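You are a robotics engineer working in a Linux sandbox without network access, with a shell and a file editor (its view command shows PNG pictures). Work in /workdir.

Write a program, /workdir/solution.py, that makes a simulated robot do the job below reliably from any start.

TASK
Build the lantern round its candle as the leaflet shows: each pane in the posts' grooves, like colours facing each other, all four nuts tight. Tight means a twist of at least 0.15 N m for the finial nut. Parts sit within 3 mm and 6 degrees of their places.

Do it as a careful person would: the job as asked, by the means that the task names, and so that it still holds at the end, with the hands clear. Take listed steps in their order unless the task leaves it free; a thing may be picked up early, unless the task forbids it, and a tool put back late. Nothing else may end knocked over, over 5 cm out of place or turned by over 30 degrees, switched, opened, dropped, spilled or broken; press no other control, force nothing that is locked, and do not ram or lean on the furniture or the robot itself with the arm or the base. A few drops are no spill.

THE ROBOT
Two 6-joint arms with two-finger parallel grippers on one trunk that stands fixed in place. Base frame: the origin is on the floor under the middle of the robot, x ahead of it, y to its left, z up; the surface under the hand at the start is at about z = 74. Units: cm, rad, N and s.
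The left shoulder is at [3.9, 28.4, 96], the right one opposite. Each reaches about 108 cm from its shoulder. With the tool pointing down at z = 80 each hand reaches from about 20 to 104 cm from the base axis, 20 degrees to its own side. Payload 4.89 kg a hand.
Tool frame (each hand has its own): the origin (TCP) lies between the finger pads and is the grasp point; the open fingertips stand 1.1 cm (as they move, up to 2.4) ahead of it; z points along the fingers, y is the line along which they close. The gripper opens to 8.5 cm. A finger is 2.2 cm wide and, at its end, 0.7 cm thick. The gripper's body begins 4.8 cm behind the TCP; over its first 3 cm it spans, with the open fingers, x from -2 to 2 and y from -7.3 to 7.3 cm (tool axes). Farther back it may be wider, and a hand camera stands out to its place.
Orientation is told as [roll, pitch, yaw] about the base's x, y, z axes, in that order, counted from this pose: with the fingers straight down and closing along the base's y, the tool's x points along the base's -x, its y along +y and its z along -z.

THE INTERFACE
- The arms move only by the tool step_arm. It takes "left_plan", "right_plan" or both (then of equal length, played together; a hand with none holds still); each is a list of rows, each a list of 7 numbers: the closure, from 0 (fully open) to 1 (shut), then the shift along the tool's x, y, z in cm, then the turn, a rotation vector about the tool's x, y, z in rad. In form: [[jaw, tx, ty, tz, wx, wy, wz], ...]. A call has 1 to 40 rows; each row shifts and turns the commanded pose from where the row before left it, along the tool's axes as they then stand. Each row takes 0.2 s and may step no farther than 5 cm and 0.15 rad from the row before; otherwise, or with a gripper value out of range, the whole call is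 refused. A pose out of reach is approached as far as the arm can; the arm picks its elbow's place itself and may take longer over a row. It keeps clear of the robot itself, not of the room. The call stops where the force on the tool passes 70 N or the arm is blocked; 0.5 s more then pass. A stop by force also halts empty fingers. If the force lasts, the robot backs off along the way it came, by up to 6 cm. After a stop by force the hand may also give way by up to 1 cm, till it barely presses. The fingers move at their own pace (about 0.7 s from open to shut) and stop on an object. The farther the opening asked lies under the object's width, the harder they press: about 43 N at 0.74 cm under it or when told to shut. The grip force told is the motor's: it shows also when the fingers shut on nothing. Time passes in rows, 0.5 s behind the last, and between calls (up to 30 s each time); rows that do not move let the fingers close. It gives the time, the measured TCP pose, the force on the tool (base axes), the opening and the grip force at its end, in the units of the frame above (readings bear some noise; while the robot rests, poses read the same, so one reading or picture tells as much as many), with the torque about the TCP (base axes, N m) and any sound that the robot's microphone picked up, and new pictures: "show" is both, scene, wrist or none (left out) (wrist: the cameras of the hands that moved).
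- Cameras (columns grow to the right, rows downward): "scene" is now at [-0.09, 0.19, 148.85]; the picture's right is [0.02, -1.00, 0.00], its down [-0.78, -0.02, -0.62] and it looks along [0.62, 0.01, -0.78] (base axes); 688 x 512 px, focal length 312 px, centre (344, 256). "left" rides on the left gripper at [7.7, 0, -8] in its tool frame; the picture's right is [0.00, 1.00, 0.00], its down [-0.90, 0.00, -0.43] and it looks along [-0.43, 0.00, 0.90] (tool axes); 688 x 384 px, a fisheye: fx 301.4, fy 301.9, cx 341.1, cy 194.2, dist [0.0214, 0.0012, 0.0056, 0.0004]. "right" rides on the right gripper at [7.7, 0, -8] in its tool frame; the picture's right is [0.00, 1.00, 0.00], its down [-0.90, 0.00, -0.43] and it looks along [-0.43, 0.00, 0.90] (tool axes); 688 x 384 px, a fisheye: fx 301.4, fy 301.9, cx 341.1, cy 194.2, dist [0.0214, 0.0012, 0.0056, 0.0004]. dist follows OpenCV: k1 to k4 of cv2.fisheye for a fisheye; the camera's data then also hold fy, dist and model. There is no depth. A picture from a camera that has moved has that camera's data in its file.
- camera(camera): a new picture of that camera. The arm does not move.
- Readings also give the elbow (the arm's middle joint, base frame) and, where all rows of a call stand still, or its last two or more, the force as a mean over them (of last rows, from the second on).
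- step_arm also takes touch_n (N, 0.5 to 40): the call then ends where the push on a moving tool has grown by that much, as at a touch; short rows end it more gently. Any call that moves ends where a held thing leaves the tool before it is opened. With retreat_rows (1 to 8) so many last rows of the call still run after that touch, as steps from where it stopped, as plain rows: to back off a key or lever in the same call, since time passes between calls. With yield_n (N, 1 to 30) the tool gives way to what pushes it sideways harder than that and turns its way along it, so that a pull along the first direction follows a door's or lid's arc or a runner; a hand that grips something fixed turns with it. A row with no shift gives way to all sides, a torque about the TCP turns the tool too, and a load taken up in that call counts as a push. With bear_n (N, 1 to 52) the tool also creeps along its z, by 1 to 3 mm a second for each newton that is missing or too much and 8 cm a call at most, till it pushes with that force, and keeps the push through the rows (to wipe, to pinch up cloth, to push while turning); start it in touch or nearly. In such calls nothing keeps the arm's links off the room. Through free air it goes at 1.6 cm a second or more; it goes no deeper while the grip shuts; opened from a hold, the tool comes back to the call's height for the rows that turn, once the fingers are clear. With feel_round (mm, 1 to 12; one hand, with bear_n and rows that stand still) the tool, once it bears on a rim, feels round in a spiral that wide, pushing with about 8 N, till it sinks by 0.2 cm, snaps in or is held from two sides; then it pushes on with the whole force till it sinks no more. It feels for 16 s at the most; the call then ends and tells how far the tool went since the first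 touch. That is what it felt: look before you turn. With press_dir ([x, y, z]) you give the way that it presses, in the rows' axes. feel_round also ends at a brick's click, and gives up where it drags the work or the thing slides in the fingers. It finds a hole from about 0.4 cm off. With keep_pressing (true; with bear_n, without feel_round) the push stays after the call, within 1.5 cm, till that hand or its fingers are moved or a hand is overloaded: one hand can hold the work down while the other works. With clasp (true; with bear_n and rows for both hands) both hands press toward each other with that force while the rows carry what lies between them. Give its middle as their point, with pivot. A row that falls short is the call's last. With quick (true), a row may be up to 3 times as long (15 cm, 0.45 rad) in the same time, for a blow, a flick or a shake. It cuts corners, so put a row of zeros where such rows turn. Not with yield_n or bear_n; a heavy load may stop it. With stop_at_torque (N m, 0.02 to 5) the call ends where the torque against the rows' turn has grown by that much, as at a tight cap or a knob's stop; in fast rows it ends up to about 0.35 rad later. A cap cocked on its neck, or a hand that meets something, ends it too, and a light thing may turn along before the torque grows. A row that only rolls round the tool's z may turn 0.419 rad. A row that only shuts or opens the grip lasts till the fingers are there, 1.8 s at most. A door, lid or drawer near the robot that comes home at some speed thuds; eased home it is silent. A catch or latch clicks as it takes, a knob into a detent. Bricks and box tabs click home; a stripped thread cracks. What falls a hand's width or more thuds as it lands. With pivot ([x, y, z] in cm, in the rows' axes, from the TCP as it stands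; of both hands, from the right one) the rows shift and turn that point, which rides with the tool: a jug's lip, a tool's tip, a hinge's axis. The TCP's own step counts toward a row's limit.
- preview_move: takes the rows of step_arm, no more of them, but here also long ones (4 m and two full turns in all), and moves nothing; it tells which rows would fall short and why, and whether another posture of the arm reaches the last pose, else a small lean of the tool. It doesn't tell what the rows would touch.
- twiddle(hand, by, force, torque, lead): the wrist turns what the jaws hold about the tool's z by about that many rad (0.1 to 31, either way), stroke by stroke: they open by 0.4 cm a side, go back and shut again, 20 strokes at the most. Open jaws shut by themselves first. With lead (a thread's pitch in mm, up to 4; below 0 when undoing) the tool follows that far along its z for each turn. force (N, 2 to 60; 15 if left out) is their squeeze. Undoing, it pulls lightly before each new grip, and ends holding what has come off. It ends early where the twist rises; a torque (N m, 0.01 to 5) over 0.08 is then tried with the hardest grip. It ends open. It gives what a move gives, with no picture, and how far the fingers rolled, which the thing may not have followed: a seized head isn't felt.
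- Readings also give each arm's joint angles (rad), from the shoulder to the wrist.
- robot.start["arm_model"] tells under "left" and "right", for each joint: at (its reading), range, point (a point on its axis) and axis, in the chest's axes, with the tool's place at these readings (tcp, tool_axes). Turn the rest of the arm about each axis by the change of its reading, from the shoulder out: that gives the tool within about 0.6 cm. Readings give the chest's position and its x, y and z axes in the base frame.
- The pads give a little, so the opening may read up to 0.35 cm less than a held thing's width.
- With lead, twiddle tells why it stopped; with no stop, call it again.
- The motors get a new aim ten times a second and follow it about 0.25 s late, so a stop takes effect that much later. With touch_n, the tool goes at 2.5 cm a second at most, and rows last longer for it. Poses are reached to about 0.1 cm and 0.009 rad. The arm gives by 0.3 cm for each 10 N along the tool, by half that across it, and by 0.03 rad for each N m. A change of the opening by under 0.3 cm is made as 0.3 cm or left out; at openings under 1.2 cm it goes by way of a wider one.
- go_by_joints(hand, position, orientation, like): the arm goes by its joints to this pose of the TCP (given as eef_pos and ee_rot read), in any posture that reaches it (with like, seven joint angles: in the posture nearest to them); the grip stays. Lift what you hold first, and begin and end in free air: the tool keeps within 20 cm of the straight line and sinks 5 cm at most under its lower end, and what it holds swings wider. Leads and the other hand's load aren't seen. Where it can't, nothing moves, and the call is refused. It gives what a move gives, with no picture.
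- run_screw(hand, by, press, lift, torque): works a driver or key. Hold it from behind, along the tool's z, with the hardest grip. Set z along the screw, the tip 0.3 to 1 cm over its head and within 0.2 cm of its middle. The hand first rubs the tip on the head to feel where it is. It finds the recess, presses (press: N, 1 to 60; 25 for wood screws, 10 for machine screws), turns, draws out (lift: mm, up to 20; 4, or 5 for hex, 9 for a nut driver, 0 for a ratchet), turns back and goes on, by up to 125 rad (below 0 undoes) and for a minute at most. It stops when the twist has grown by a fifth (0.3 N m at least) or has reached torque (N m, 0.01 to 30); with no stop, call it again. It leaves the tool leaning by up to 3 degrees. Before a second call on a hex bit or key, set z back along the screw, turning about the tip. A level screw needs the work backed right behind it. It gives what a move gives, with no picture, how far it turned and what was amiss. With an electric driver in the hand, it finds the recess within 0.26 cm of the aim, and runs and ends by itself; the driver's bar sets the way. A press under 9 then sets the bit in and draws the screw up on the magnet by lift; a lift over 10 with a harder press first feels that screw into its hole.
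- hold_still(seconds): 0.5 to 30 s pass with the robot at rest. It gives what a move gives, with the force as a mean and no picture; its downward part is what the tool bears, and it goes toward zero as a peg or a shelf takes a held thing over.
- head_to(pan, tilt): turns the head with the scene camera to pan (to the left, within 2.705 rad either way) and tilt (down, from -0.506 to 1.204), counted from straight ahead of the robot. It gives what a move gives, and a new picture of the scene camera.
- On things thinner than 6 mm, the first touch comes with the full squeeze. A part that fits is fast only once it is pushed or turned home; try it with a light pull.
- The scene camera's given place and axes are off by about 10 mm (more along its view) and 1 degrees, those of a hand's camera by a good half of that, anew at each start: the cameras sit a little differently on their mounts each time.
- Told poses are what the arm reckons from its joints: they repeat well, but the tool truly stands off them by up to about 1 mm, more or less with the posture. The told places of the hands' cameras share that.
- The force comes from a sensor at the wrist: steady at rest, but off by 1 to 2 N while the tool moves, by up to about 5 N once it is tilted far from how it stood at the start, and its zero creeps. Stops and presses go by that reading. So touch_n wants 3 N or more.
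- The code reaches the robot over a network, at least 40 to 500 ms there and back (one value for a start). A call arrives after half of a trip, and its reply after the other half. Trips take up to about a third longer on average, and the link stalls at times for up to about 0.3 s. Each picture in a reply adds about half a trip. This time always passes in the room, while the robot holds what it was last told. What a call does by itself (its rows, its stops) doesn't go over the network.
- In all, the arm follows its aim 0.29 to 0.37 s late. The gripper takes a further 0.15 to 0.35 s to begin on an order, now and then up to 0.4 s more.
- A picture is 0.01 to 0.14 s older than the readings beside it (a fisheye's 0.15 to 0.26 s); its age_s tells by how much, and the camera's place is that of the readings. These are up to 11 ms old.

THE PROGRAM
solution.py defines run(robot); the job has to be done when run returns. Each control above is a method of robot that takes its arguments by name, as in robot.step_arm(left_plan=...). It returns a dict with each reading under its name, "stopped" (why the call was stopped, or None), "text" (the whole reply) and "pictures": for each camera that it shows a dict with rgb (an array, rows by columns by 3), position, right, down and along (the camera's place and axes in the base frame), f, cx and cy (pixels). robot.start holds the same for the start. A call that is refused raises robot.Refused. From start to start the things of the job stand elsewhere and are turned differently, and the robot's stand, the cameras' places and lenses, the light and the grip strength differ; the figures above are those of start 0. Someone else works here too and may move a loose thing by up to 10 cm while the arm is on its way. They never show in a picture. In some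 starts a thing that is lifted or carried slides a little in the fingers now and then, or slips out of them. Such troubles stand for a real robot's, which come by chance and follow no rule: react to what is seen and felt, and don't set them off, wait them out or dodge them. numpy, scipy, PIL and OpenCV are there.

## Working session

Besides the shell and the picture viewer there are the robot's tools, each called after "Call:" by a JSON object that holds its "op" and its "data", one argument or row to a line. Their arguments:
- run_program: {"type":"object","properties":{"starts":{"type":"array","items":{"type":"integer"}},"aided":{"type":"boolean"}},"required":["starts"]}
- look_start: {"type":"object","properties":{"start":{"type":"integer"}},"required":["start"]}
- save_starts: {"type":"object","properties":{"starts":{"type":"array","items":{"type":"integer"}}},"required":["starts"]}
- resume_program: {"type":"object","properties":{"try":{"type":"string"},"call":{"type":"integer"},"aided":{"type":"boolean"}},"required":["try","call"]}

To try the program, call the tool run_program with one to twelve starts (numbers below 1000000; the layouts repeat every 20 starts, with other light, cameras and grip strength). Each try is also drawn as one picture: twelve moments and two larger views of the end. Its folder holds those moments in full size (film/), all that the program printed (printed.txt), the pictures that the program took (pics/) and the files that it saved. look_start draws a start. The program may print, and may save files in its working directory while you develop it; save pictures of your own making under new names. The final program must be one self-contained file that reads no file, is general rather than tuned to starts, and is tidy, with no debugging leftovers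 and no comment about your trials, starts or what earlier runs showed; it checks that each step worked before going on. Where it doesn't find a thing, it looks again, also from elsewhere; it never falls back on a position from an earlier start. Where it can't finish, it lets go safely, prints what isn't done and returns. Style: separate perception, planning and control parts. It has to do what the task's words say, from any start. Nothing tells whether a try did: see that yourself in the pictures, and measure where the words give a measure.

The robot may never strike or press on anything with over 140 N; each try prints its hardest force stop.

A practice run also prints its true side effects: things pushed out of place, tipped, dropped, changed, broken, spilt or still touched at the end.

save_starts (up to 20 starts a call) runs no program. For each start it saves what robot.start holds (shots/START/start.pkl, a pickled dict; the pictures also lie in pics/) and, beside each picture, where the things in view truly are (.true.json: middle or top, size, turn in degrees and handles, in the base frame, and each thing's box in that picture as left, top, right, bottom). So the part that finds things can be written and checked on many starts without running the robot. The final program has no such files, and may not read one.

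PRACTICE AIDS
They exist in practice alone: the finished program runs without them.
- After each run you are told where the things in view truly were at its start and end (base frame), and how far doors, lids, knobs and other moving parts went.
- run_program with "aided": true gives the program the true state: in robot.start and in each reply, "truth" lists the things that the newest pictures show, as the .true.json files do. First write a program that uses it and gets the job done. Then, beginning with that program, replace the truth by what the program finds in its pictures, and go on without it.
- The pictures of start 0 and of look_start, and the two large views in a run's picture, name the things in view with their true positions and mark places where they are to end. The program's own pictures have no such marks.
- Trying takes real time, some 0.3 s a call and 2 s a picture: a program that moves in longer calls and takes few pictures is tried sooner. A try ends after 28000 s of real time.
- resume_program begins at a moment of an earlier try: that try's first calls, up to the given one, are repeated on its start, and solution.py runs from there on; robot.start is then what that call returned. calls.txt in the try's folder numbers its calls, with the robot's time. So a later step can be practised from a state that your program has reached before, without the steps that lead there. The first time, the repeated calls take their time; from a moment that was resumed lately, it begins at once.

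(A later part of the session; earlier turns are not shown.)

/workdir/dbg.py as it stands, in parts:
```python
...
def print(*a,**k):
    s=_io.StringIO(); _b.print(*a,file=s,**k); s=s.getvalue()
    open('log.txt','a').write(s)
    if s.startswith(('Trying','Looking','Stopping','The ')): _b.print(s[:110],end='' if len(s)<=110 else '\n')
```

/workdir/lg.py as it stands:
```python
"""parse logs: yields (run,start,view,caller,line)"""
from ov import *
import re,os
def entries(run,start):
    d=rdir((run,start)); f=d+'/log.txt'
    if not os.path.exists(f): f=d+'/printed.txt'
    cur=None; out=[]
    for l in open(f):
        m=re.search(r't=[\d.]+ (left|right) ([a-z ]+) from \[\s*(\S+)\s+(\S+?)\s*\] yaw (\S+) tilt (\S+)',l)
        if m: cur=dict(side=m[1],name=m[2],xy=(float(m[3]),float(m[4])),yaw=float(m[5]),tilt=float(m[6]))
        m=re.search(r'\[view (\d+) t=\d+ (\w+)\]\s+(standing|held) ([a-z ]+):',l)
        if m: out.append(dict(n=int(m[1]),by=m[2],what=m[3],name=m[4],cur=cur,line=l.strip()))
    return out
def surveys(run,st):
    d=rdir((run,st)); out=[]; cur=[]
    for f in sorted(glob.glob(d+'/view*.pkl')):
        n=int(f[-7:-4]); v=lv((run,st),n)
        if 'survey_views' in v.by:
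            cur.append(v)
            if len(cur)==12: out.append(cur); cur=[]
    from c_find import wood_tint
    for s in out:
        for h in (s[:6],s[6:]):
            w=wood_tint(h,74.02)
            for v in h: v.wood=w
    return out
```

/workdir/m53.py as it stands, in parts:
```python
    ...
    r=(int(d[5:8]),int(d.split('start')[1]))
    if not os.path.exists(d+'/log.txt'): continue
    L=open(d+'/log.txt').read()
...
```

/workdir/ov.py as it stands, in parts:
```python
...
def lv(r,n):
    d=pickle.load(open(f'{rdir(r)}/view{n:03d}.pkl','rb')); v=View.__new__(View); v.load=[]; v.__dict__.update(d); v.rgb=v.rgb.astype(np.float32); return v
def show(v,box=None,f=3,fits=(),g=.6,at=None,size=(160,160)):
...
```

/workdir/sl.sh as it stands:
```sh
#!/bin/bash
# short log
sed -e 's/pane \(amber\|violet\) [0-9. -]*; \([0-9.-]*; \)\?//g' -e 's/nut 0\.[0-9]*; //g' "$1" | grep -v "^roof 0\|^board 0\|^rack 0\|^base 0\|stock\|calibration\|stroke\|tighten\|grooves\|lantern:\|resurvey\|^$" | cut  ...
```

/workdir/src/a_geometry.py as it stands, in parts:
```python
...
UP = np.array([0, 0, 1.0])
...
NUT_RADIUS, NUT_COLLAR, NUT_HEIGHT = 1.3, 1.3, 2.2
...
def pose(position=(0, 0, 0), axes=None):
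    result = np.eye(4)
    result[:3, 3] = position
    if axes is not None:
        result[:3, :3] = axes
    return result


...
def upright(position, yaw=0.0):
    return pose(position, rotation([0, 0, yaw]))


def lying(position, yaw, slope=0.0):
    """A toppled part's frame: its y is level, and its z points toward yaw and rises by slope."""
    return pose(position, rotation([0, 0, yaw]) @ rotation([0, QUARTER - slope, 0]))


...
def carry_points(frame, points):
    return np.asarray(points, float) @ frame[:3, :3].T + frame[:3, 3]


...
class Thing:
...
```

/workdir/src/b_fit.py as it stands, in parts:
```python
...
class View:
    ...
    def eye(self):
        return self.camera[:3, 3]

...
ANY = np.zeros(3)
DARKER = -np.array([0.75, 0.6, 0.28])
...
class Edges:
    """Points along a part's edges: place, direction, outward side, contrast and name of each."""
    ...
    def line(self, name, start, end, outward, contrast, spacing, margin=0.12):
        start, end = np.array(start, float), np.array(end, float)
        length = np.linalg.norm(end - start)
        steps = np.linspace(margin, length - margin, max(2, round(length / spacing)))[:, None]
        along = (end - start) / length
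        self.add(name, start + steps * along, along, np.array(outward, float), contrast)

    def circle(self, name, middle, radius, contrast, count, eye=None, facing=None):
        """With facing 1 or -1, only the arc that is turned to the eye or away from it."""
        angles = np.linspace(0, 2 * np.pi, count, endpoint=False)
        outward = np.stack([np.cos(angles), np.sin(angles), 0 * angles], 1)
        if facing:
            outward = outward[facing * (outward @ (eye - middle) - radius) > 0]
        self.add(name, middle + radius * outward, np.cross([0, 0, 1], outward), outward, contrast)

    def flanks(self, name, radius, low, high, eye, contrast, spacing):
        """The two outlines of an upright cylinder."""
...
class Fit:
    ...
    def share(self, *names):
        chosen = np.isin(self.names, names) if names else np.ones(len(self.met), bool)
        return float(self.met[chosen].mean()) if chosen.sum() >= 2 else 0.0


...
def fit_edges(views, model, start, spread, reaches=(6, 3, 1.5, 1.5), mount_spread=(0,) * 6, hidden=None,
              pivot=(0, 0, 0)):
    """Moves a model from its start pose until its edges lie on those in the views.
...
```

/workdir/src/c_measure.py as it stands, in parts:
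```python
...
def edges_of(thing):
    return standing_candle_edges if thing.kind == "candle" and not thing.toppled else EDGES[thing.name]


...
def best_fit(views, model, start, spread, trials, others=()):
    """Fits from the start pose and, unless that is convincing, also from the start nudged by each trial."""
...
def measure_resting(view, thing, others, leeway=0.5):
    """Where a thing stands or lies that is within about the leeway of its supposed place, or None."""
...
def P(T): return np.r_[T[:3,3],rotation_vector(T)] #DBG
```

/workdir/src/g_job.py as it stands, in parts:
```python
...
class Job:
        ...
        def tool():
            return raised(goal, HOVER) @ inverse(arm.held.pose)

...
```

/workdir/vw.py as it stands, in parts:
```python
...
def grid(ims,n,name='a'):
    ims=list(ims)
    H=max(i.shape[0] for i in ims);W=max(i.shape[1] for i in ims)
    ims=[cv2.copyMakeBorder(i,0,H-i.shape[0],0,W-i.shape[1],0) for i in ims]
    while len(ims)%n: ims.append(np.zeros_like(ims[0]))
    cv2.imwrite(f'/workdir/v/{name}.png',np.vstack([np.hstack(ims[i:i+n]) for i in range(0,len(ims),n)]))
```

View /workdir/v/a.png

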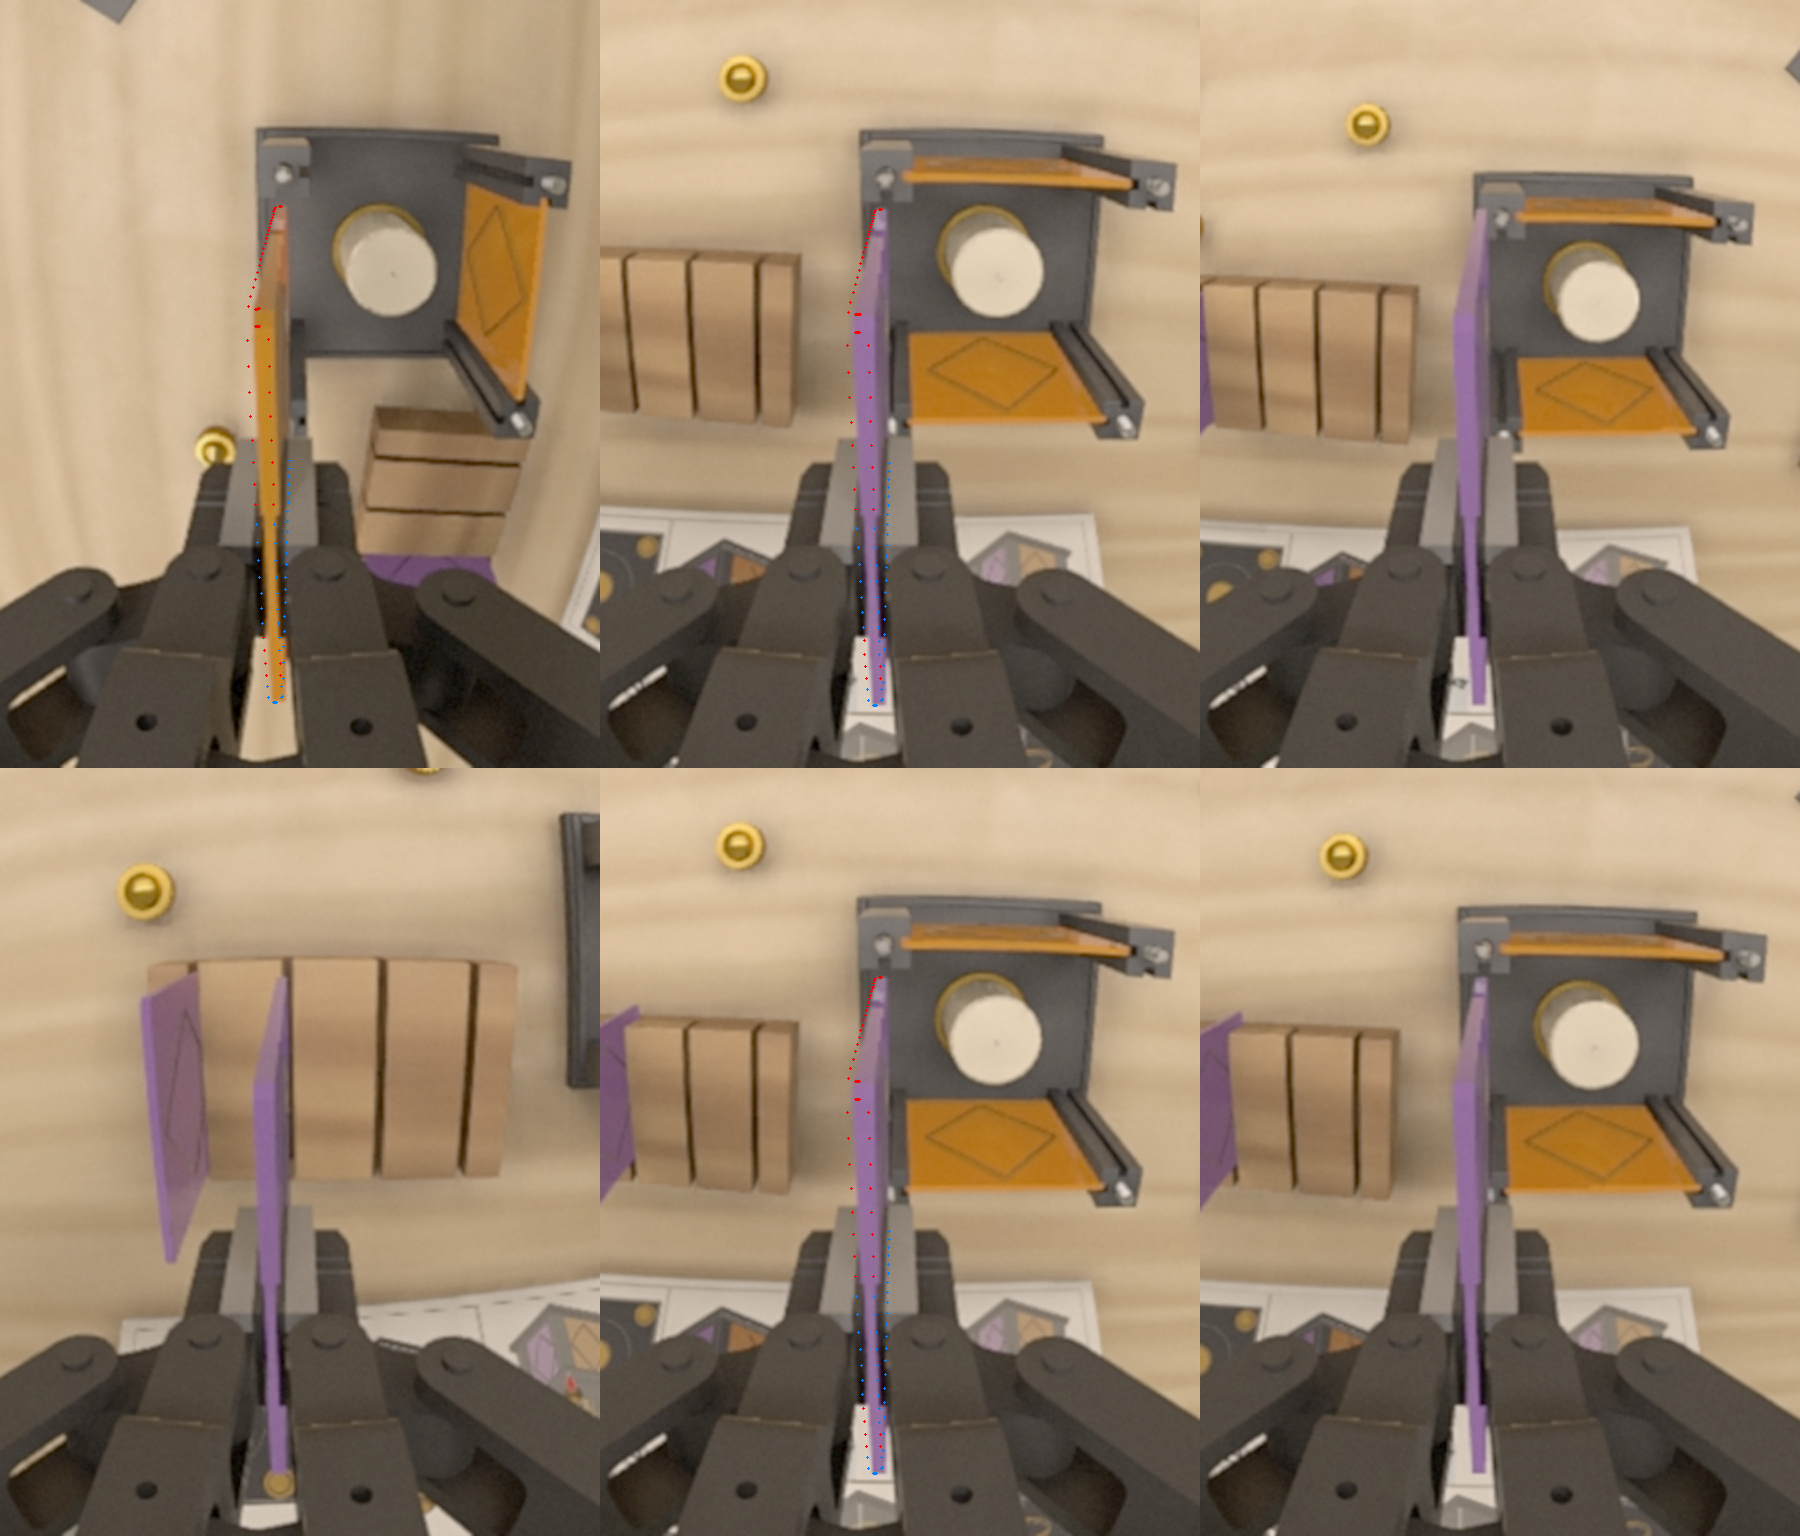

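```bash
cd /workdir && grep -h -B1 "SLID [av]" runs/02[015]_*/log.txt -H | grep -v "^--" | sed 's/runs\///; s/\/log.txt//' | cut -c1-150 | head -70; for s in 21 22 23; do echo == $s; ./sl.sh runs/025_start$s/log.txt 150 | sed -n '/amber pane from/,/roof from/p' | grep -v "views_of\|confirm\|seated"; done
```

```text
021_start15-   [view 57 t=566 line_up]      held violet pane: 0.80 [-0.004  0.086 -0.     0.    -0.002  0.003]
021_start15:      SLID violet pane: 0.80 [-0.001  0.086 -0.005 -0.    -0.003  0.003]
021_start15-   [view 61 t=610 line_up]      held violet pane: 0.80 [-0.039  0.092  0.011 -0.    -0.003  0.001]
021_start15:      SLID violet pane: 0.81 [-0.044  0.092  0.016 -0.    -0.004  0.001]
021_start18-   [view 54 t=551 line_up]      held amber pane: 0.62 [ 0.002  0.027 -0.01  -0.004  0.008 -0.007]
021_start18:      SLID amber pane: 1.00 [ 0.001  0.011  0.658 -0.004 -0.003 -0.005]
025_start21-   [view 49 t=419 lower]      held amber pane: 0.48 [-0.046  0.021 -0.015 -0.     0.001  0.002]
025_start21:      SLID amber pane: 0.64 [-0.242  0.02   0.624  0.     0.046  0.002]
025_start21-   [view 50 t=428 hover]      held amber pane: 0.54 [0.036 0.03  0.004 0.004 0.01  0.001]
025_start21:      SLID amber pane: 0.89 [-0.028  0.03   0.657  0.004  0.004  0.   ]
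025_start21-   [view 70 t=563 hover]      held amber pane: 0.70 [0.038 0.033 0.012 0.001 0.007 0.   ]
025_start21:      SLID amber pane: 1.00 [ 0.007  0.032  0.64   0.001 -0.002  0.   ]
025_start26-   [view 78 t=672 hover]      held violet pane: 0.72 [-0.015  0.078  0.014  0.002 -0.004  0.   ]
025_start26:      SLID violet pane: 0.82 [ 0.102  0.088  0.307  0.003 -0.024 -0.001]
025_start26-   [view 79 t=674 hover]      held violet pane: 0.66 [-0.014  0.082  0.003  0.004 -0.004  0.001]
025_start26:      SLID violet pane: 0.93 [-0.226  0.086 -0.059  0.004  0.019 -0.   ]
025_start27-   [view 55 t=476 hover]      held violet pane: 0.73 [-0.009  0.082  0.005 -0.001 -0.002  0.   ]
025_start27:      SLID violet pane: 0.81 [ 0.093 -0.058  2.927 -0.004 -0.059  0.003]
025_start27-   [view 56 t=478 hover]      held violet pane: 0.61 [-0.046 -0.053 -0.012  0.     0.     0.004]
025_start27:      SLID violet pane: 0.61 [-0.207 -0.108  1.575 -0.002 -0.005 -0.   ]
025_start27-   [view 57 t=484 hover]      held violet pane: 0.34 [-0.006  0.052 -0.001  0.008  0.002  0.003]
025_start27:      SLID violet pane: 0.79 [ 0.298 -0.052 -0.093 -0.001 -0.021  0.002]
025_start27-   [view 58 t=488 hover]      held violet pane: 0.55 [ 0.004  0.036  0.002  0.004 -0.001  0.003]
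025_start27:      SLID violet pane: 0.77 [-0.011 -0.054  0.027 -0.001 -0.001  0.002]
025_start27-   [view 73 t=582 hover]      held violet pane: 0.74 [-0.023  0.081  0.003  0.    -0.003  0.001]
025_start27:      SLID violet pane: 0.81 [ 0.061  0.046  0.454 -0.004 -0.021  0.002]
== 21
   t=381.9 right amber pane from [ 74.504 -21.216] yaw 0.08 tilt 0.0 to [ 5.2 -0.   1.2]
   [view 47 t=384 pick_up]      standing amber pane: 0.99 [-0.015  0.022  0.001]
   [view 48 t=398 hover]      held amber pane: 1.00 [-0.022  0.031 -0.001  0.002 -0.002  0.001]
      lowered 6 0.62 [ 0.8 -0.5  0.5]
      lowered 9 0.62 [ 0.6 -0.7  0.5]
      lowered 12 0.61 [ 0.2 -0.2  0.4]
   [view 49 t=419 lower]      held amber pane: 0.48 [-0.046  0.021 -0.015 -0.     0.001  0.002]
      SLID amber pane: 0.64 [-0.242  0.02   0.624  0.     0.046  0.002]
      putting back
   [view 50 t=428 hover]      held amber pane: 0.54 [0.036 0.03  0.004 0.004 0.01  0.001]
      SLID amber pane: 0.89 [-0.028  0.03   0.657  0.004  0.004  0.   ]
   [view 51 t=431 hover]      held amber pane: 0.91 [-0.005  0.033  0.005  0.004 -0.     0.   ]
Looking again: the amber pane doesn't go all the way down.
posts [0.0, 0.0, 0.0, 0.0]
   t=501.1 right amber pane from [ 74.18  -17.246] yaw 0.08 tilt 0.0 to [ 5.2 -0.   1.2]
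   [view 65 t=504 pick_up]      standing amber pane: 0.98 [0.005 0.041 0.002]
   [view 66 t=517 hover]      held amber pane: 1.00 [-0.009  0.032  0.001  0.001 -0.     0.001]
      lowered 6 -0.04 [ 0.1  -0.22  4.5 ]
   t=547.4 right amber pane from [ 74.277 -21.595] yaw 0.07 tilt 0.0 to [-5.2  0.   1.2]
   [view 69 t=550 pick_up]      standing amber pane: 0.78 [0.039 0.018 0.003]
   [view 70 t=563 hover]      held amber pane: 0.70 [0.038 0.033 0.012 0.001 0.007 0.   ]
      SLID amber pane: 1.00 [ 0.007  0.032  0.64   0.001 -0.002  0.   ]
   [view 71 t=566 hover]      held amber pane: 1.00 [-0.001  0.032 -0.     0.001  0.     0.   ]
      lowered 6 -0.0 [ 0.5 -0.2  0.1]
   t=588.0 right violet pane from [ 75.115 -29.364] yaw 0.08 tilt 0.0 to [0.  5.2 1.2]
   [view 74 t=591 pick_up]      standing violet pane: 0.97 [-0.004  0.013  0.001]
   [view 75 t=603 hover]      held violet pane: 1.00 [-0.024  0.034  0.006  0.002 -0.003  0.001]
      lowered 6 -0.07 [ 1.31 -0.62  4.15]
   t=625.4 right violet pane from [ 74.8  -25.34] yaw 0.08 tilt 0.0 to [-0.  -5.2  1.2]
   [view 78 t=628 pick_up]      standing violet pane: 0.97 [ 0.02  -0.002 -0.003]
   [view 79 t=640 hover]      held violet pane: 0.87 [-0.023  0.034  0.002  0.002 -0.002  0.001]
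      lowered 6 -0.06 [-0.72 -0.51  4.98]
   [view 81 t=670 locate_lantern]   [view 82 t=674 locate_lantern]   [view 83 t=679 locate_lantern]      located right: 983 0.81 [-0.029  0.024 -0.001
      turns [-0.415  0.557 -0.957  0.889]
   t=691.7 left roof from [67.624 20.896] yaw -0.11 tilt 0.0 to [ 0.   0.  12.2]
== 22
   t=433.8 left amber pane from [76.605 -7.125] yaw -2.85 tilt 0.0 to [ 5.2 -0.   1.2]
   [view 53 t=437 pick_up]      standing amber pane: 0.96 [-0.021  0.005 -0.   ]
   [view 54 t=450 hover]      held amber pane: 1.00 [ 0.005 -0.005  0.009  0.    -0.004 -0.   ]
      lowered 6 -0.02 [-1.38 -0.35  5.68]
   t=478.2 right amber pane from [75.394 -3.333] yaw 0.29 tilt 0.0 to [-5.2  0.   1.2]
   [view 57 t=481 pick_up]      standing amber pane: 0.93 [-0.024  0.042  0.001]
Looking again: the amber pane left the right hand.
posts [0.0, 0.0, 0.0, -0.0]
   t=559.3 right amber pane from [75.358 -3.321] yaw 0.28 tilt 0.0 to [-5.2  0.   1.2]
   [view 71 t=564 pick_up]      standing amber pane: 1.00 [ 0.021 -0.006  0.004]
   [view 72 t=577 hover]      held amber pane: 1.00 [ 0.001  0.055  0.006  0.002 -0.003  0.002]
      lowered 6 0.03 [ 0.   -1.17  5.69]
   t=607.3 right violet pane from [ 78.772 -14.825] yaw 0.28 tilt 0.0 to [-0.  -5.2  1.2]
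   [view 75 t=610 pick_up]      standing violet pane: 0.90 [ 0.023 -0.029  0.002]
   [view 76 t=623 hover]      held violet pane: 0.95 [ 0.01   0.055  0.022  0.002 -0.007  0.003]
      lowered 6 0.01 [0.6 0.  0.5]
   t=649.5 right violet pane from [ 77.672 -10.964] yaw 0.28 tilt 0.2 to [0.  5.2 1.2]
   [view 79 t=652 pick_up]      standing violet pane: 0.84 [ 0.006 -0.019 -0.002]
   [view 80 t=665 hover]      held violet pane: 1.00 [-0.01   0.054  0.059  0.003 -0.001  0.003]
      lowered 6 -0.01 [-0.2  -0.09  4.4 ]
   [view 82 t=690 locate_lantern]   [view 83 t=695 locate_lantern]   [view 84 t=700 locate_lantern]      located right: 985 0.83 [-0.015  0.011 -0.002
      turns [ 0.27  -1.145  0.113 -0.03 ]
   t=711.5 left roof from [49.468 31.455] yaw 0.04 tilt 0.0 to [ 0.   0.  12.2]
== 23
   t=404.6 right amber pane from [ 83.902 -18.688] yaw 0.07 tilt 0.0 to [ 5.2 -0.   1.2]
   [view 45 t=408 pick_up]      standing amber pane: 1.00 [-0.032  0.001 -0.   ]
   [view 46 t=424 hover]      held amber pane: 1.00 [-0.041  0.033 -0.009  0.005 -0.002  0.003]
      caught at 0.0 0.0 10.972837554878097 [-0.4 -0.6  0.7]
      caught at -0.12 0.0 10.972865891403544 [-0.4  0.   1.3]
      caught at 0.12 0.0 10.803296230936965 [ 0.1 -0.3  1.1]
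      caught at -0.06 -0.09 10.942813486181578 [-0.4 -0.6  0.8]
      caught at -0.06 0.09 10.943159924726729 [ 0.1 -0.7  1.5]
      caught at 0.06 -0.09 10.933159924726723 [ 0.1 -0.3  1.1]
      caught at 0.06 0.09 10.933159924726723 [-0.4 -0.8  1.4]
      caught at -0.18 -0.09 10.993080804815051 [-0.2 -0.7  1.2]
      caught at -0.18 0.09 10.913348633902316 [-0.2 -0.1  1.7]
      caught at 0.18 -0.09 10.813215786707403 [ 0.1 -0.4  1.5]
      caught at 0.18 0.09 10.953215786707403 [ 0.  -0.4  1.2]
      caught at -0.24 0.0 10.98313666704712 [ 0.6 -0.5  0.7]
      caught at 0.24 0.0 10.923215786707402 [-0.1 -0.4  1.4]
      caught at 0.0 -0.18 10.903348633902311 [0.3 0.3 1. ]
      caught at 0.0 0.18 10.913348633902316 [ 0.6 -0.3  0.8]
      caught at -0.12 -0.18 10.983011841463025 [-0.1 -0.7  1. ]
      caught at -0.12 0.18 10.983011841463025 [ 0.2 -0.4  1.2]
      caught at 0.12 -0.18 10.923348633902322 [0.  0.1 0.8]
      caught at 0.12 0.18 10.923348633902322 [ 0.2 -1.4  0.9]
      putting back
   [view 47 t=561 hover]      held amber pane: 1.00 [-0.054  0.04   0.026  0.002 -0.002  0.   ]
Looking again: the amber pane doesn't go in.
posts [0.0, 0.0, 0.0, 0.0]
   t=640.3 right amber pane from [ 83.823 -18.73 ] yaw 0.06 tilt 0.0 to [ 5.2 -0.   1.2]
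   [view 61 t=645 locate_lantern]   [view 62 t=650 locate_lantern]   [view 63 t=655 locate_lantern]      located right: 1389 0.85 [-0.011 -0.037 -0.00
   [view 64 t=662 pick_up]      standing amber pane: 1.00 [0.04  0.012 0.001]
   [view 65 t=677 hover]      held amber pane: 1.00 [ 0.006  0.035  0.011  0.004 -0.005  0.003]
      lowered 6 -0.03 [-1.   0.1  2. ]
   t=709.9 right amber pane from [ 83.622 -14.704] yaw 0.06 tilt 0.0 to [-5.2  0.   1.2]
   [view 68 t=713 pick_up]      standing amber pane: 0.99 [0.002 0.038 0.001]
   [view 69 t=728 hover]      held amber pane: 1.00 [-0.008  0.034 -0.014  0.005 -0.003  0.003]
      caught at 0.0 0.0 10.932548701809282 [-1.1 -0.7  1.4]
      lowered 6 -0.05 [-1.41 -1.15  6.67]
   [view 70 t=763 locate_lantern]   [view 71 t=768 locate_lantern]   [view 72 t=774 locate_lantern]      located right: 1262 0.84 [0.017 0.017 0.001] 
   t=784.3 right violet pane from [ 84.406 -26.666] yaw 0.07 tilt 0.0 to [0.  5.2 1.2]
   [view 75 t=788 pick_up]      standing violet pane: 0.99 [ 0.022  0.036 -0.001]
   [view 76 t=801 hover]      held violet pane: 0.87 [-0.005  0.04   0.006  0.006 -0.004  0.001]
      lowered 6 -0.05 [-0.5 -0.3  1.4]
   t=833.2 right violet pane from [ 84.163 -22.677] yaw 0.06 tilt 0.0 to [-0.  -5.2  1.2]
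   [view 79 t=836 pick_up]      standing violet pane: 0.99 [ 0.021  0.027 -0.   ]
   [view 80 t=850 hover]      held violet pane: 0.95 [ 0.031  0.037  0.008  0.006 -0.003 -0.   ]
      caught at 0.0 0.0 10.97257756345978 [ 0.  -0.7  1.8]
      caught at -0.12 0.0 10.942577563459778 [-0.3 -0.7  1.6]
      lowered 6 -0.06 [-1.2  -0.94  6.33]
   [view 81 t=895 locate_lantern]   [view 82 t=900 locate_lantern]   [view 83 t=906 locate_lantern]      located right: 1060 0.76 [-0.013 -0.035 -0.00
   [view 85 t=916 locate_lantern]   [view 86 t=921 locate_lantern]   [view 87 t=926 locate_lantern]      located right: 976 0.84 [-0.027  0.032 -0.   
      turns [ 0.094  0.909  0.383 -1.032]
   t=941.2 left roof from [54.013 12.177] yaw 0.12 tilt 0.0 to [ 0.   0.  12.2]
```

```bash
cd /workdir && ./sl.sh runs/025_start23/log.txt 170 | sed -n '1,/amber pane from/p' | grep -v "views_of"; grep "calibration\|lantern:" runs/025_start23/log.txt | cut -c1-200 | head -20; cat > m62.py <<'E'
from lg import *
from c_measure import *
ims=[]
for n in (46,65,69,80):
    v=lv((25,23),n)
    ims.append(show(v,box=(194,30,300,250),f=3))
grid(ims,2)
E
python3 m62.py
```

```text
posts [0.75, 0.71, 0.71, 0.82]
candle 0.84; 
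      speck 106.1
   t=152.8 right candle from [56.447 -2.022] yaw -0.0 tilt 0.0 to [0.  0.  1.2]
   [view 25 t=158 pick_up]      standing candle: 0.77 [-0.018  0.03   0.   ]
   [view 26 t=173 hover]      held candle: 0.95 [-0.015  0.051  0.171]
   [view 27 t=188 confirm]      standing candle: 0.96 [-0.038  0.016  0.   ]
      seated [-0.038  0.016  0.   ]
   t=202.6 left post from [81.328 19.8  ] yaw -1.06 tilt 0.0 to [5.2 5.2 1.2]
   [view 29 t=206 pick_up]      standing post: 1.00 [0.013 0.002 0.001]
   [view 30 t=223 hover]      held post: 0.95 [-0.026 -0.011  0.035 -0.006  0.002  0.003]
      lowered 6 0.08 [-0.79  0.34  6.45]
   [view 31 t=250 confirm]      standing post: 0.89 [-0.057  0.033 -0.038]
      seated [-0.057  0.033 -0.038]
   t=255.7 left post from [78.091 25.548] yaw -2.64 tilt 0.0 to [-5.2  5.2  1.2]
   [view 33 t=259 pick_up]      standing post: 0.92 [-0.001  0.022  0.012]
   [view 34 t=272 hover]      held post: 0.90 [-0.066 -0.015  0.01  -0.     0.    -0.002]
      lowered 6 0.05 [ 0.4 -0.4  0.3]
   [view 35 t=291 confirm]      standing post: 0.92 [-0.042 -0.07   0.001]
      seated [-0.042 -0.07   0.001]
   t=298.3 left post from [75.572 16.558] yaw -1.06 tilt 0.0 to [-5.2 -5.2  1.2]
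   [view 37 t=301 pick_up]      standing post: 1.00 [0.023 0.02  0.002]
   [view 38 t=317 hover]      held post: 0.97 [-0.04  -0.005  0.038 -0.001  0.002 -0.   ]
      lowered 6 0.05 [0.2 0.  0.1]
   [view 39 t=340 confirm]      standing post: 0.95 [ 0.007 -0.03   0.008]
      seated [ 0.007 -0.03   0.008]
   t=346.0 left post from [72.336 22.315] yaw -2.63 tilt 0.2 to [ 5.2 -5.2  1.2]
   [view 41 t=352 pick_up]      standing post: 1.00 [-0.003  0.018 -0.006]
   [view 42 t=368 hover]      held post: 0.99 [-0.043  0.005  0.058  0.006  0.    -0.001]
      lowered 6 0.05 [0.9 0.4 0. ]
   [view 43 t=392 confirm]      standing post: 0.93 [-0.051  0.041 -0.011]
      seated [-0.051  0.041 -0.011]
   t=404.6 right amber pane from [ 83.902 -18.688] yaw 0.07 tilt 0.0 to [ 5.2 -0.   1.2]
      calibration right 0.9704641350210971 [76.011 -2.482 74.06   0.     0.     0.001] [-0.323 -0.087  0.23   0.004 -0.006  0.007]
      calibration left 0.9703647416413373 [76.011 -2.472 73.965  0.     0.    -0.001] [-0.128 -0.39   0.14   0.01  -0.007 -0.005]
      lantern: 71 0.96 [ 0.001  0.037 -0.002]
      lantern: 75 0.93 [0.042 0.004 0.   ]
      lantern: 225 0.91 [ 0.027 -0.018 -0.008]
      lantern: 291 0.86 [-0.066 -0.049 -0.014]
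      lantern: 251 0.91 [ 0.032 -0.013 -0.012]
      lantern: 475 0.88 [-0.01  -0.025 -0.004]
      lantern: 469 0.89 [-0.001 -0.018  0.001]
      lantern: 435 0.87 [-0.036 -0.003  0.   ]
      lantern: 421 0.82 [-0.047  0.03  -0.003]
      lantern: 381 0.89 [-0.06   0.012  0.003]
      lantern: 103 0.95 [0.059 0.047 0.009]
      lantern: 163 0.85 [-0.054  0.043 -0.001]
      lantern: 179 0.78 [-0.069  0.011  0.   ]
      lantern: 99 0.84 [-0.014 -0.002 -0.004]
      lantern: 160 0.81 [-0.055 -0.028 -0.005]
```

View /workdir/v/a.png

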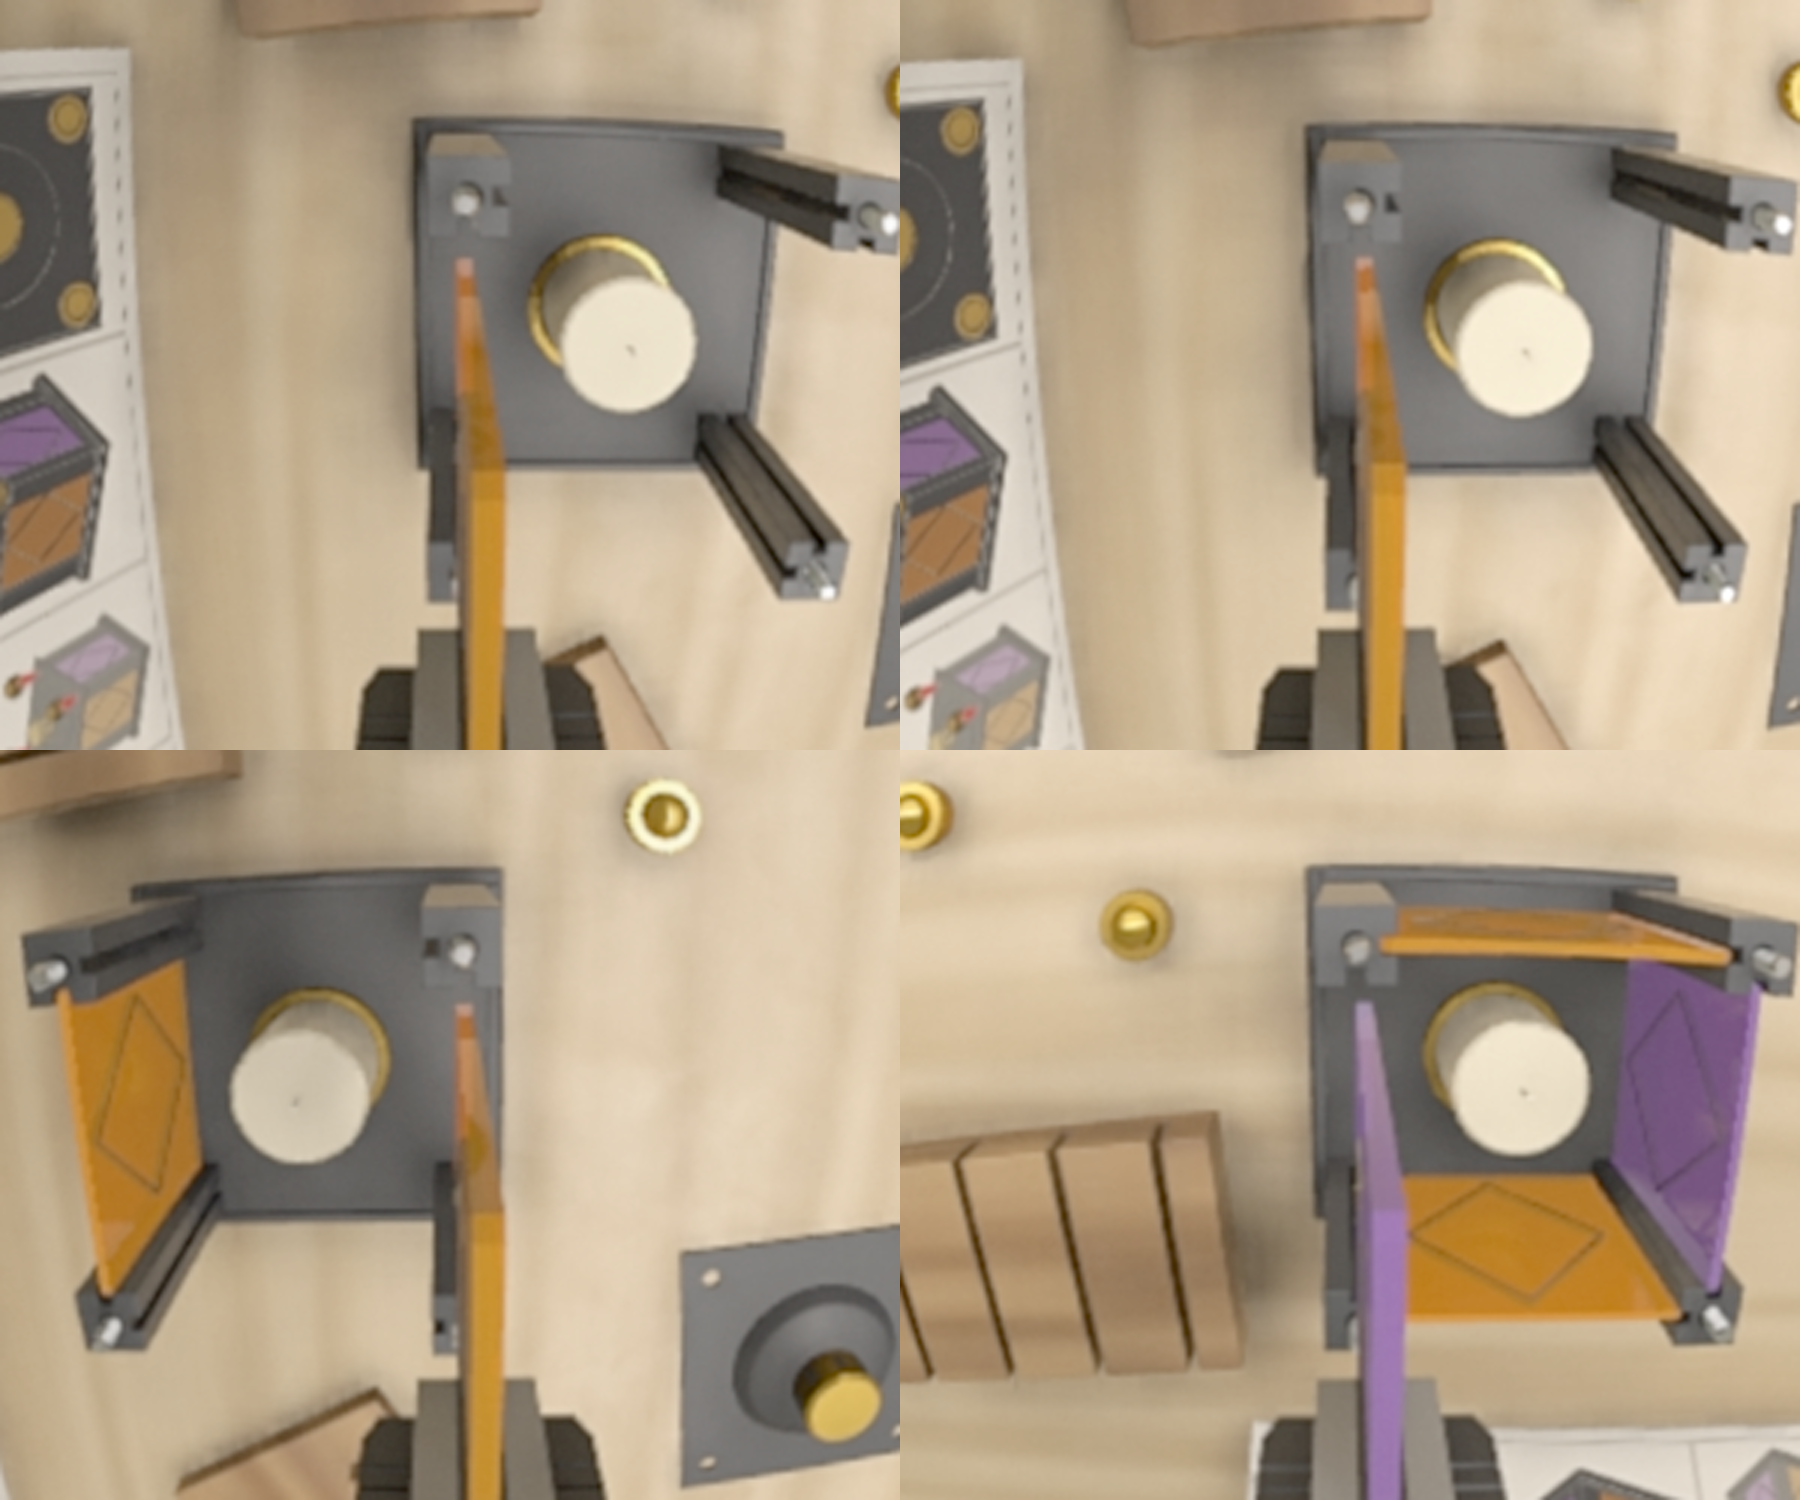

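```bash
cd /workdir && grep -H "SLID \(post\|roof\)" runs/02[015]_*/log.txt runs/019_*/log.txt | sed 's/runs\///; s/\/log.txt//' | cut -c1-120; echo; grep -H "held nut" runs/02[015]_*/log.txt | sed 's/runs\///; s/\/log.txt//' | awk -F'[][]' '{split($4,a," "); if (a[1]>0.12||a[1]<-0.12) print}' | cut -c1-140; echo; grep -c "caught at" runs/02[015]_*/log.txt; grep located runs/025_start23/log.txt | sed 's/.*located/located/'; ./sl.sh runs/025_start22/log.txt 150 | grep -B4 -A6 "nut has slid"
```

```text
020_start3:      SLID roof: 0.81 [-0.059  0.03   0.047 -0.002  0.001 -0.001]
020_start5:      SLID post: 0.98 [ 0.005 -0.019  0.326  0.006  0.006  0.   ]
020_start8:      SLID post: 0.96 [-0.07  -0.037  0.298  0.001  0.005 -0.001]
021_start16:      SLID post: 0.99 [-0.176  0.054  0.436  0.     0.012 -0.001]
021_start16:      SLID post: 0.68 [-0.198  0.012  0.273 -0.002  0.161  0.006]
021_start16:   [view 48 t=416 put_back]      SLID post: 0.75 [-0.189  0.007  0.261 -0.003  0.157  0.007]
021_start17:      SLID post: 0.78 [-0.003 -0.011  0.059  0.004 -0.005 -0.005]
021_start18:      SLID post: 0.99 [-0.018 -0.006  0.276 -0.001  0.018  0.002]
021_start19:      SLID post: 0.69 [-0.037 -0.003 -0.034  0.022  0.048 -0.002]
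021_start19:   [view 60 t=436 put_back]      SLID post: 0.68 [ 0.347 -0.072 -0.508  0.014  0.004 -0.   ]
025_start21:      SLID post: 0.94 [-0.169 -0.077  0.416 -0.004  0.006  0.001]
025_start21:      SLID post: 0.96 [-0.082 -0.086  0.146 -0.014 -0.003  0.   ]
025_start26:      SLID post: 0.95 [-0.118  0.003  1.731  0.003  0.004 -0.   ]
025_start26:      SLID roof: 0.91 [-0.003  0.01   0.291 -0.001 -0.004 -0.004]
025_start27:      SLID post: 0.99 [-0.23  -0.032  0.499 -0.002  0.02   0.   ]

025_start22:   [view 97 t=1064 hover]      held nut: 0.50 [0.205 0.053]
025_start22:   [view 98 t=1073 hover]      held nut: 0.50 [0.207 0.053]

runs/020_start10/log.txt:1
runs/020_start11/log.txt:1
runs/020_start13/log.txt:3
runs/020_start3/log.txt:1
runs/020_start4/log.txt:0
runs/020_start5/log.txt:0
runs/020_start8/log.txt:2
runs/020_start9/log.txt:1
runs/021_start0/log.txt:0
runs/021_start1/log.txt:0
runs/021_start12/log.txt:0
runs/021_start15/log.txt:5
runs/021_start16/log.txt:0
runs/021_start17/log.txt:1
runs/021_start18/log.txt:5
runs/021_start19/log.txt:1
runs/021_start2/log.txt:0
runs/021_start6/log.txt:0
runs/021_start7/log.txt:0
runs/025_start14/log.txt:2
runs/025_start21/log.txt:0
runs/025_start22/log.txt:0
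runs/025_start23/log.txt:24
runs/025_start25/log.txt:5
runs/025_start26/log.txt:2
runs/025_start27/log.txt:1
runs/025_start28/log.txt:0
located right: 1389 0.85 [-0.011 -0.037 -0.006] True
located right: 1262 0.84 [0.017 0.017 0.001] True
located right: 1060 0.76 [-0.013 -0.035 -0.001] True
located right: 976 0.84 [-0.027  0.032 -0.   ] False
located left: 1052 0.22 [0.055 0.034 0.007] True
located right: 477 0.83 [ 0.042 -0.051 -0.001] True
   [view 96 t=1048 pick_up]      standing nut: 1.00 [0.015 0.054 0.   ]
   [view 97 t=1064 hover]      held nut: 0.50 [0.205 0.053]
      putting back
   [view 98 t=1073 hover]      held nut: 0.50 [0.207 0.053]
Looking again: the nut has slid in the fingers.
posts [0.0, 0.0, 0.0, 0.0]
   [view 111 t=1151 views_of]      standing nut: 1.00 [ 0.183 -0.082  0.   ]
   t=1150.7 right nut from [ 62.683 -10.332] yaw -0.0 tilt 0.0 to [-5.2  5.2 12.5]
   [view 112 t=1156 pick_up]      standing nut: 1.00 [0.001 0.053 0.   ]
   [view 113 t=1172 hover]      held nut: 0.98 [0.002 0.055]
      nut touch [65.806 17.664 87.133]
```

```bash
cd /workdir && cat > m63.py <<'E'
from lg import *
from c_measure import *
ims=[]
th=Thing('pane',upright([79.12,-8.1,74.82],np.radians(-5)),'violet')
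for n in (79,80,94):
    v=lv((25,27),n)
    f=best_fit([v],edges_of(th),th.pose,(.5,.5,0,0,0,.08),[])
    print(P(f.pose),{k:round(f.share(k),2) for k in set(f.names)})
    ims.append(show(v,at=[79.1,-8.2,83],size=(200,300),f=3,fits=[(edges_of(th),f.pose)]))
grid(ims,3)
E
python3 m63.py
```

```text
[79.158 -7.935 74.82   0.     0.    -0.095] {np.str_('side'): 1.0, np.str_('end'): 0.75, np.str_('flank'): 0.26}
[79.118 -7.913 74.82   0.     0.    -0.088] {np.str_('side'): 0.86, np.str_('end'): 0.5, np.str_('flank'): 0.12}
[79.114 -8.062 74.82   0.     0.    -0.05 ] {np.str_('side'): 0.52, np.str_('end'): 0.65, np.str_('flank'): 0.45}
```

View /workdir/v/a.png

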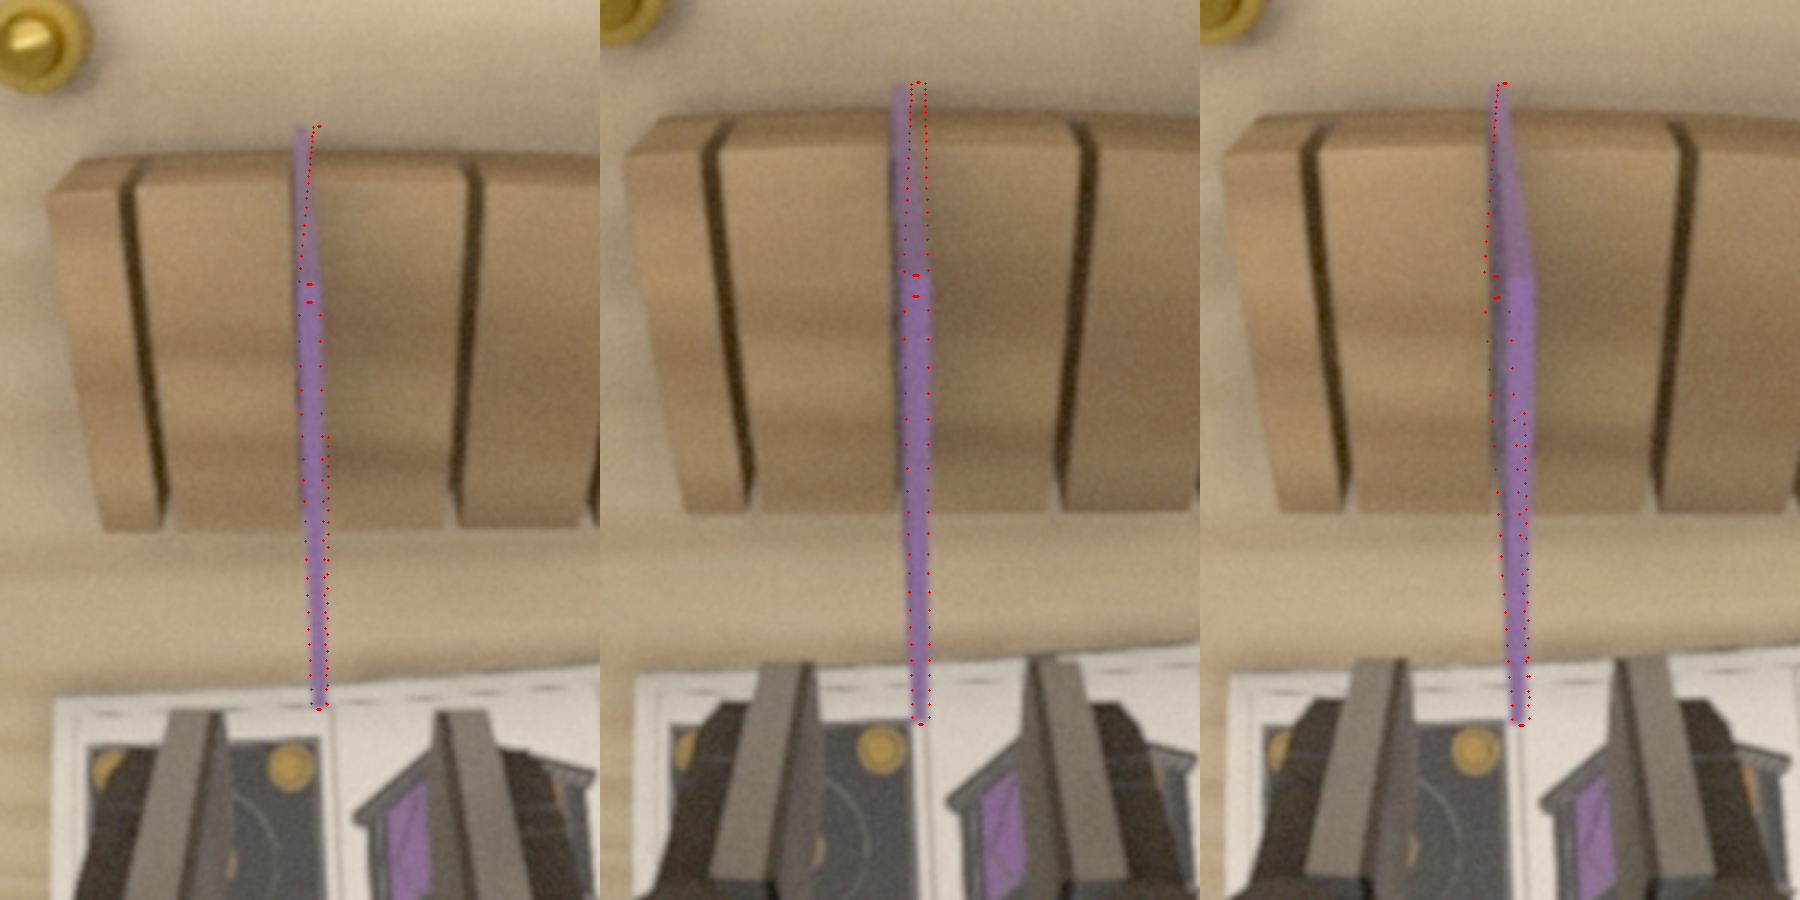

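```bash
cd /workdir && cat > m64.py <<'E'
from lg import *
from c_measure import *
def mk(rc=0.75,zc=1.95,zt=2.2,rh=0.3):
  def m(eye):
    e=Edges()
    below=eye[2]<0
    e.circle("foot",UP*0,NUT_RADIUS,ANY,40,eye,None if eye[2]<-1 else 1)
    e.circle("collar",UP*NUT_COLLAR,NUT_RADIUS,ANY,40,eye,None if eye[2]>2.3 else 1)
    e.flanks("flank",NUT_RADIUS,0,NUT_COLLAR,eye,ANY,0.2)
    e.circle("cap",UP*zc,rc,ANY,24,eye,None if eye[2]>3 else 1)
    e.flanks("flank",rc,NUT_COLLAR,zc,eye,ANY,0.2)
    e.line('tip',[0,-.03,zt],[0,.03,zt],UP,ANY,.02,0)
    if eye[2]<-1: e.circle("bore",UP*0,rh,DARKER,12)
    else: e.circle('x',UP*NUT_COLLAR,rc,ANY,24,eye,1)
    return e
  return m
ims=[]
v=lv((25,26),131); T=measure_resting(v,Thing('nut',upright([42.42,-23.97,74.04])),[])
ims.append(show(v,at=T[:3,3]+UP,size=(80,80),f=6,fits=[(mk(),T)]))
vs=[lv((25,26),n) for n in (144,145,159,201)]
T=lying([56.4,-11.1,75.05],np.radians(180),-0.75)@pose(-1.1*UP)
f=fit_edges(vs,mk(),T,(.4,.4,.1,.2,.2,0),(8,5,3,1.5,1.5),pivot=1.1*UP); print(f.share(),carry_points(f.pose,1.1*UP),f.pose[:3,2],np.degrees(np.arccos(f.pose[2,2])))
for v in vs: ims.append(show(v,at=[56.4,-11.1,75],size=(80,80),f=6,fits=[(mk(),f.pose)]))
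v=lv((25,26),129); ims.append(show(v,at=(v.tool@v.held[1])[:3,3]+UP,size=(160,160),f=3,fits=[(mk(),v.tool@v.held[1])]))
grid(ims,3)
E
python3 m64.py
```

```text
      standing nut: 1.00 [-0.051  0.019  0.   ]
0.8245192307692307 [ 56.416 -11.022  74.981] [-0.775  0.068 -0.628] 128.93364007045142
```

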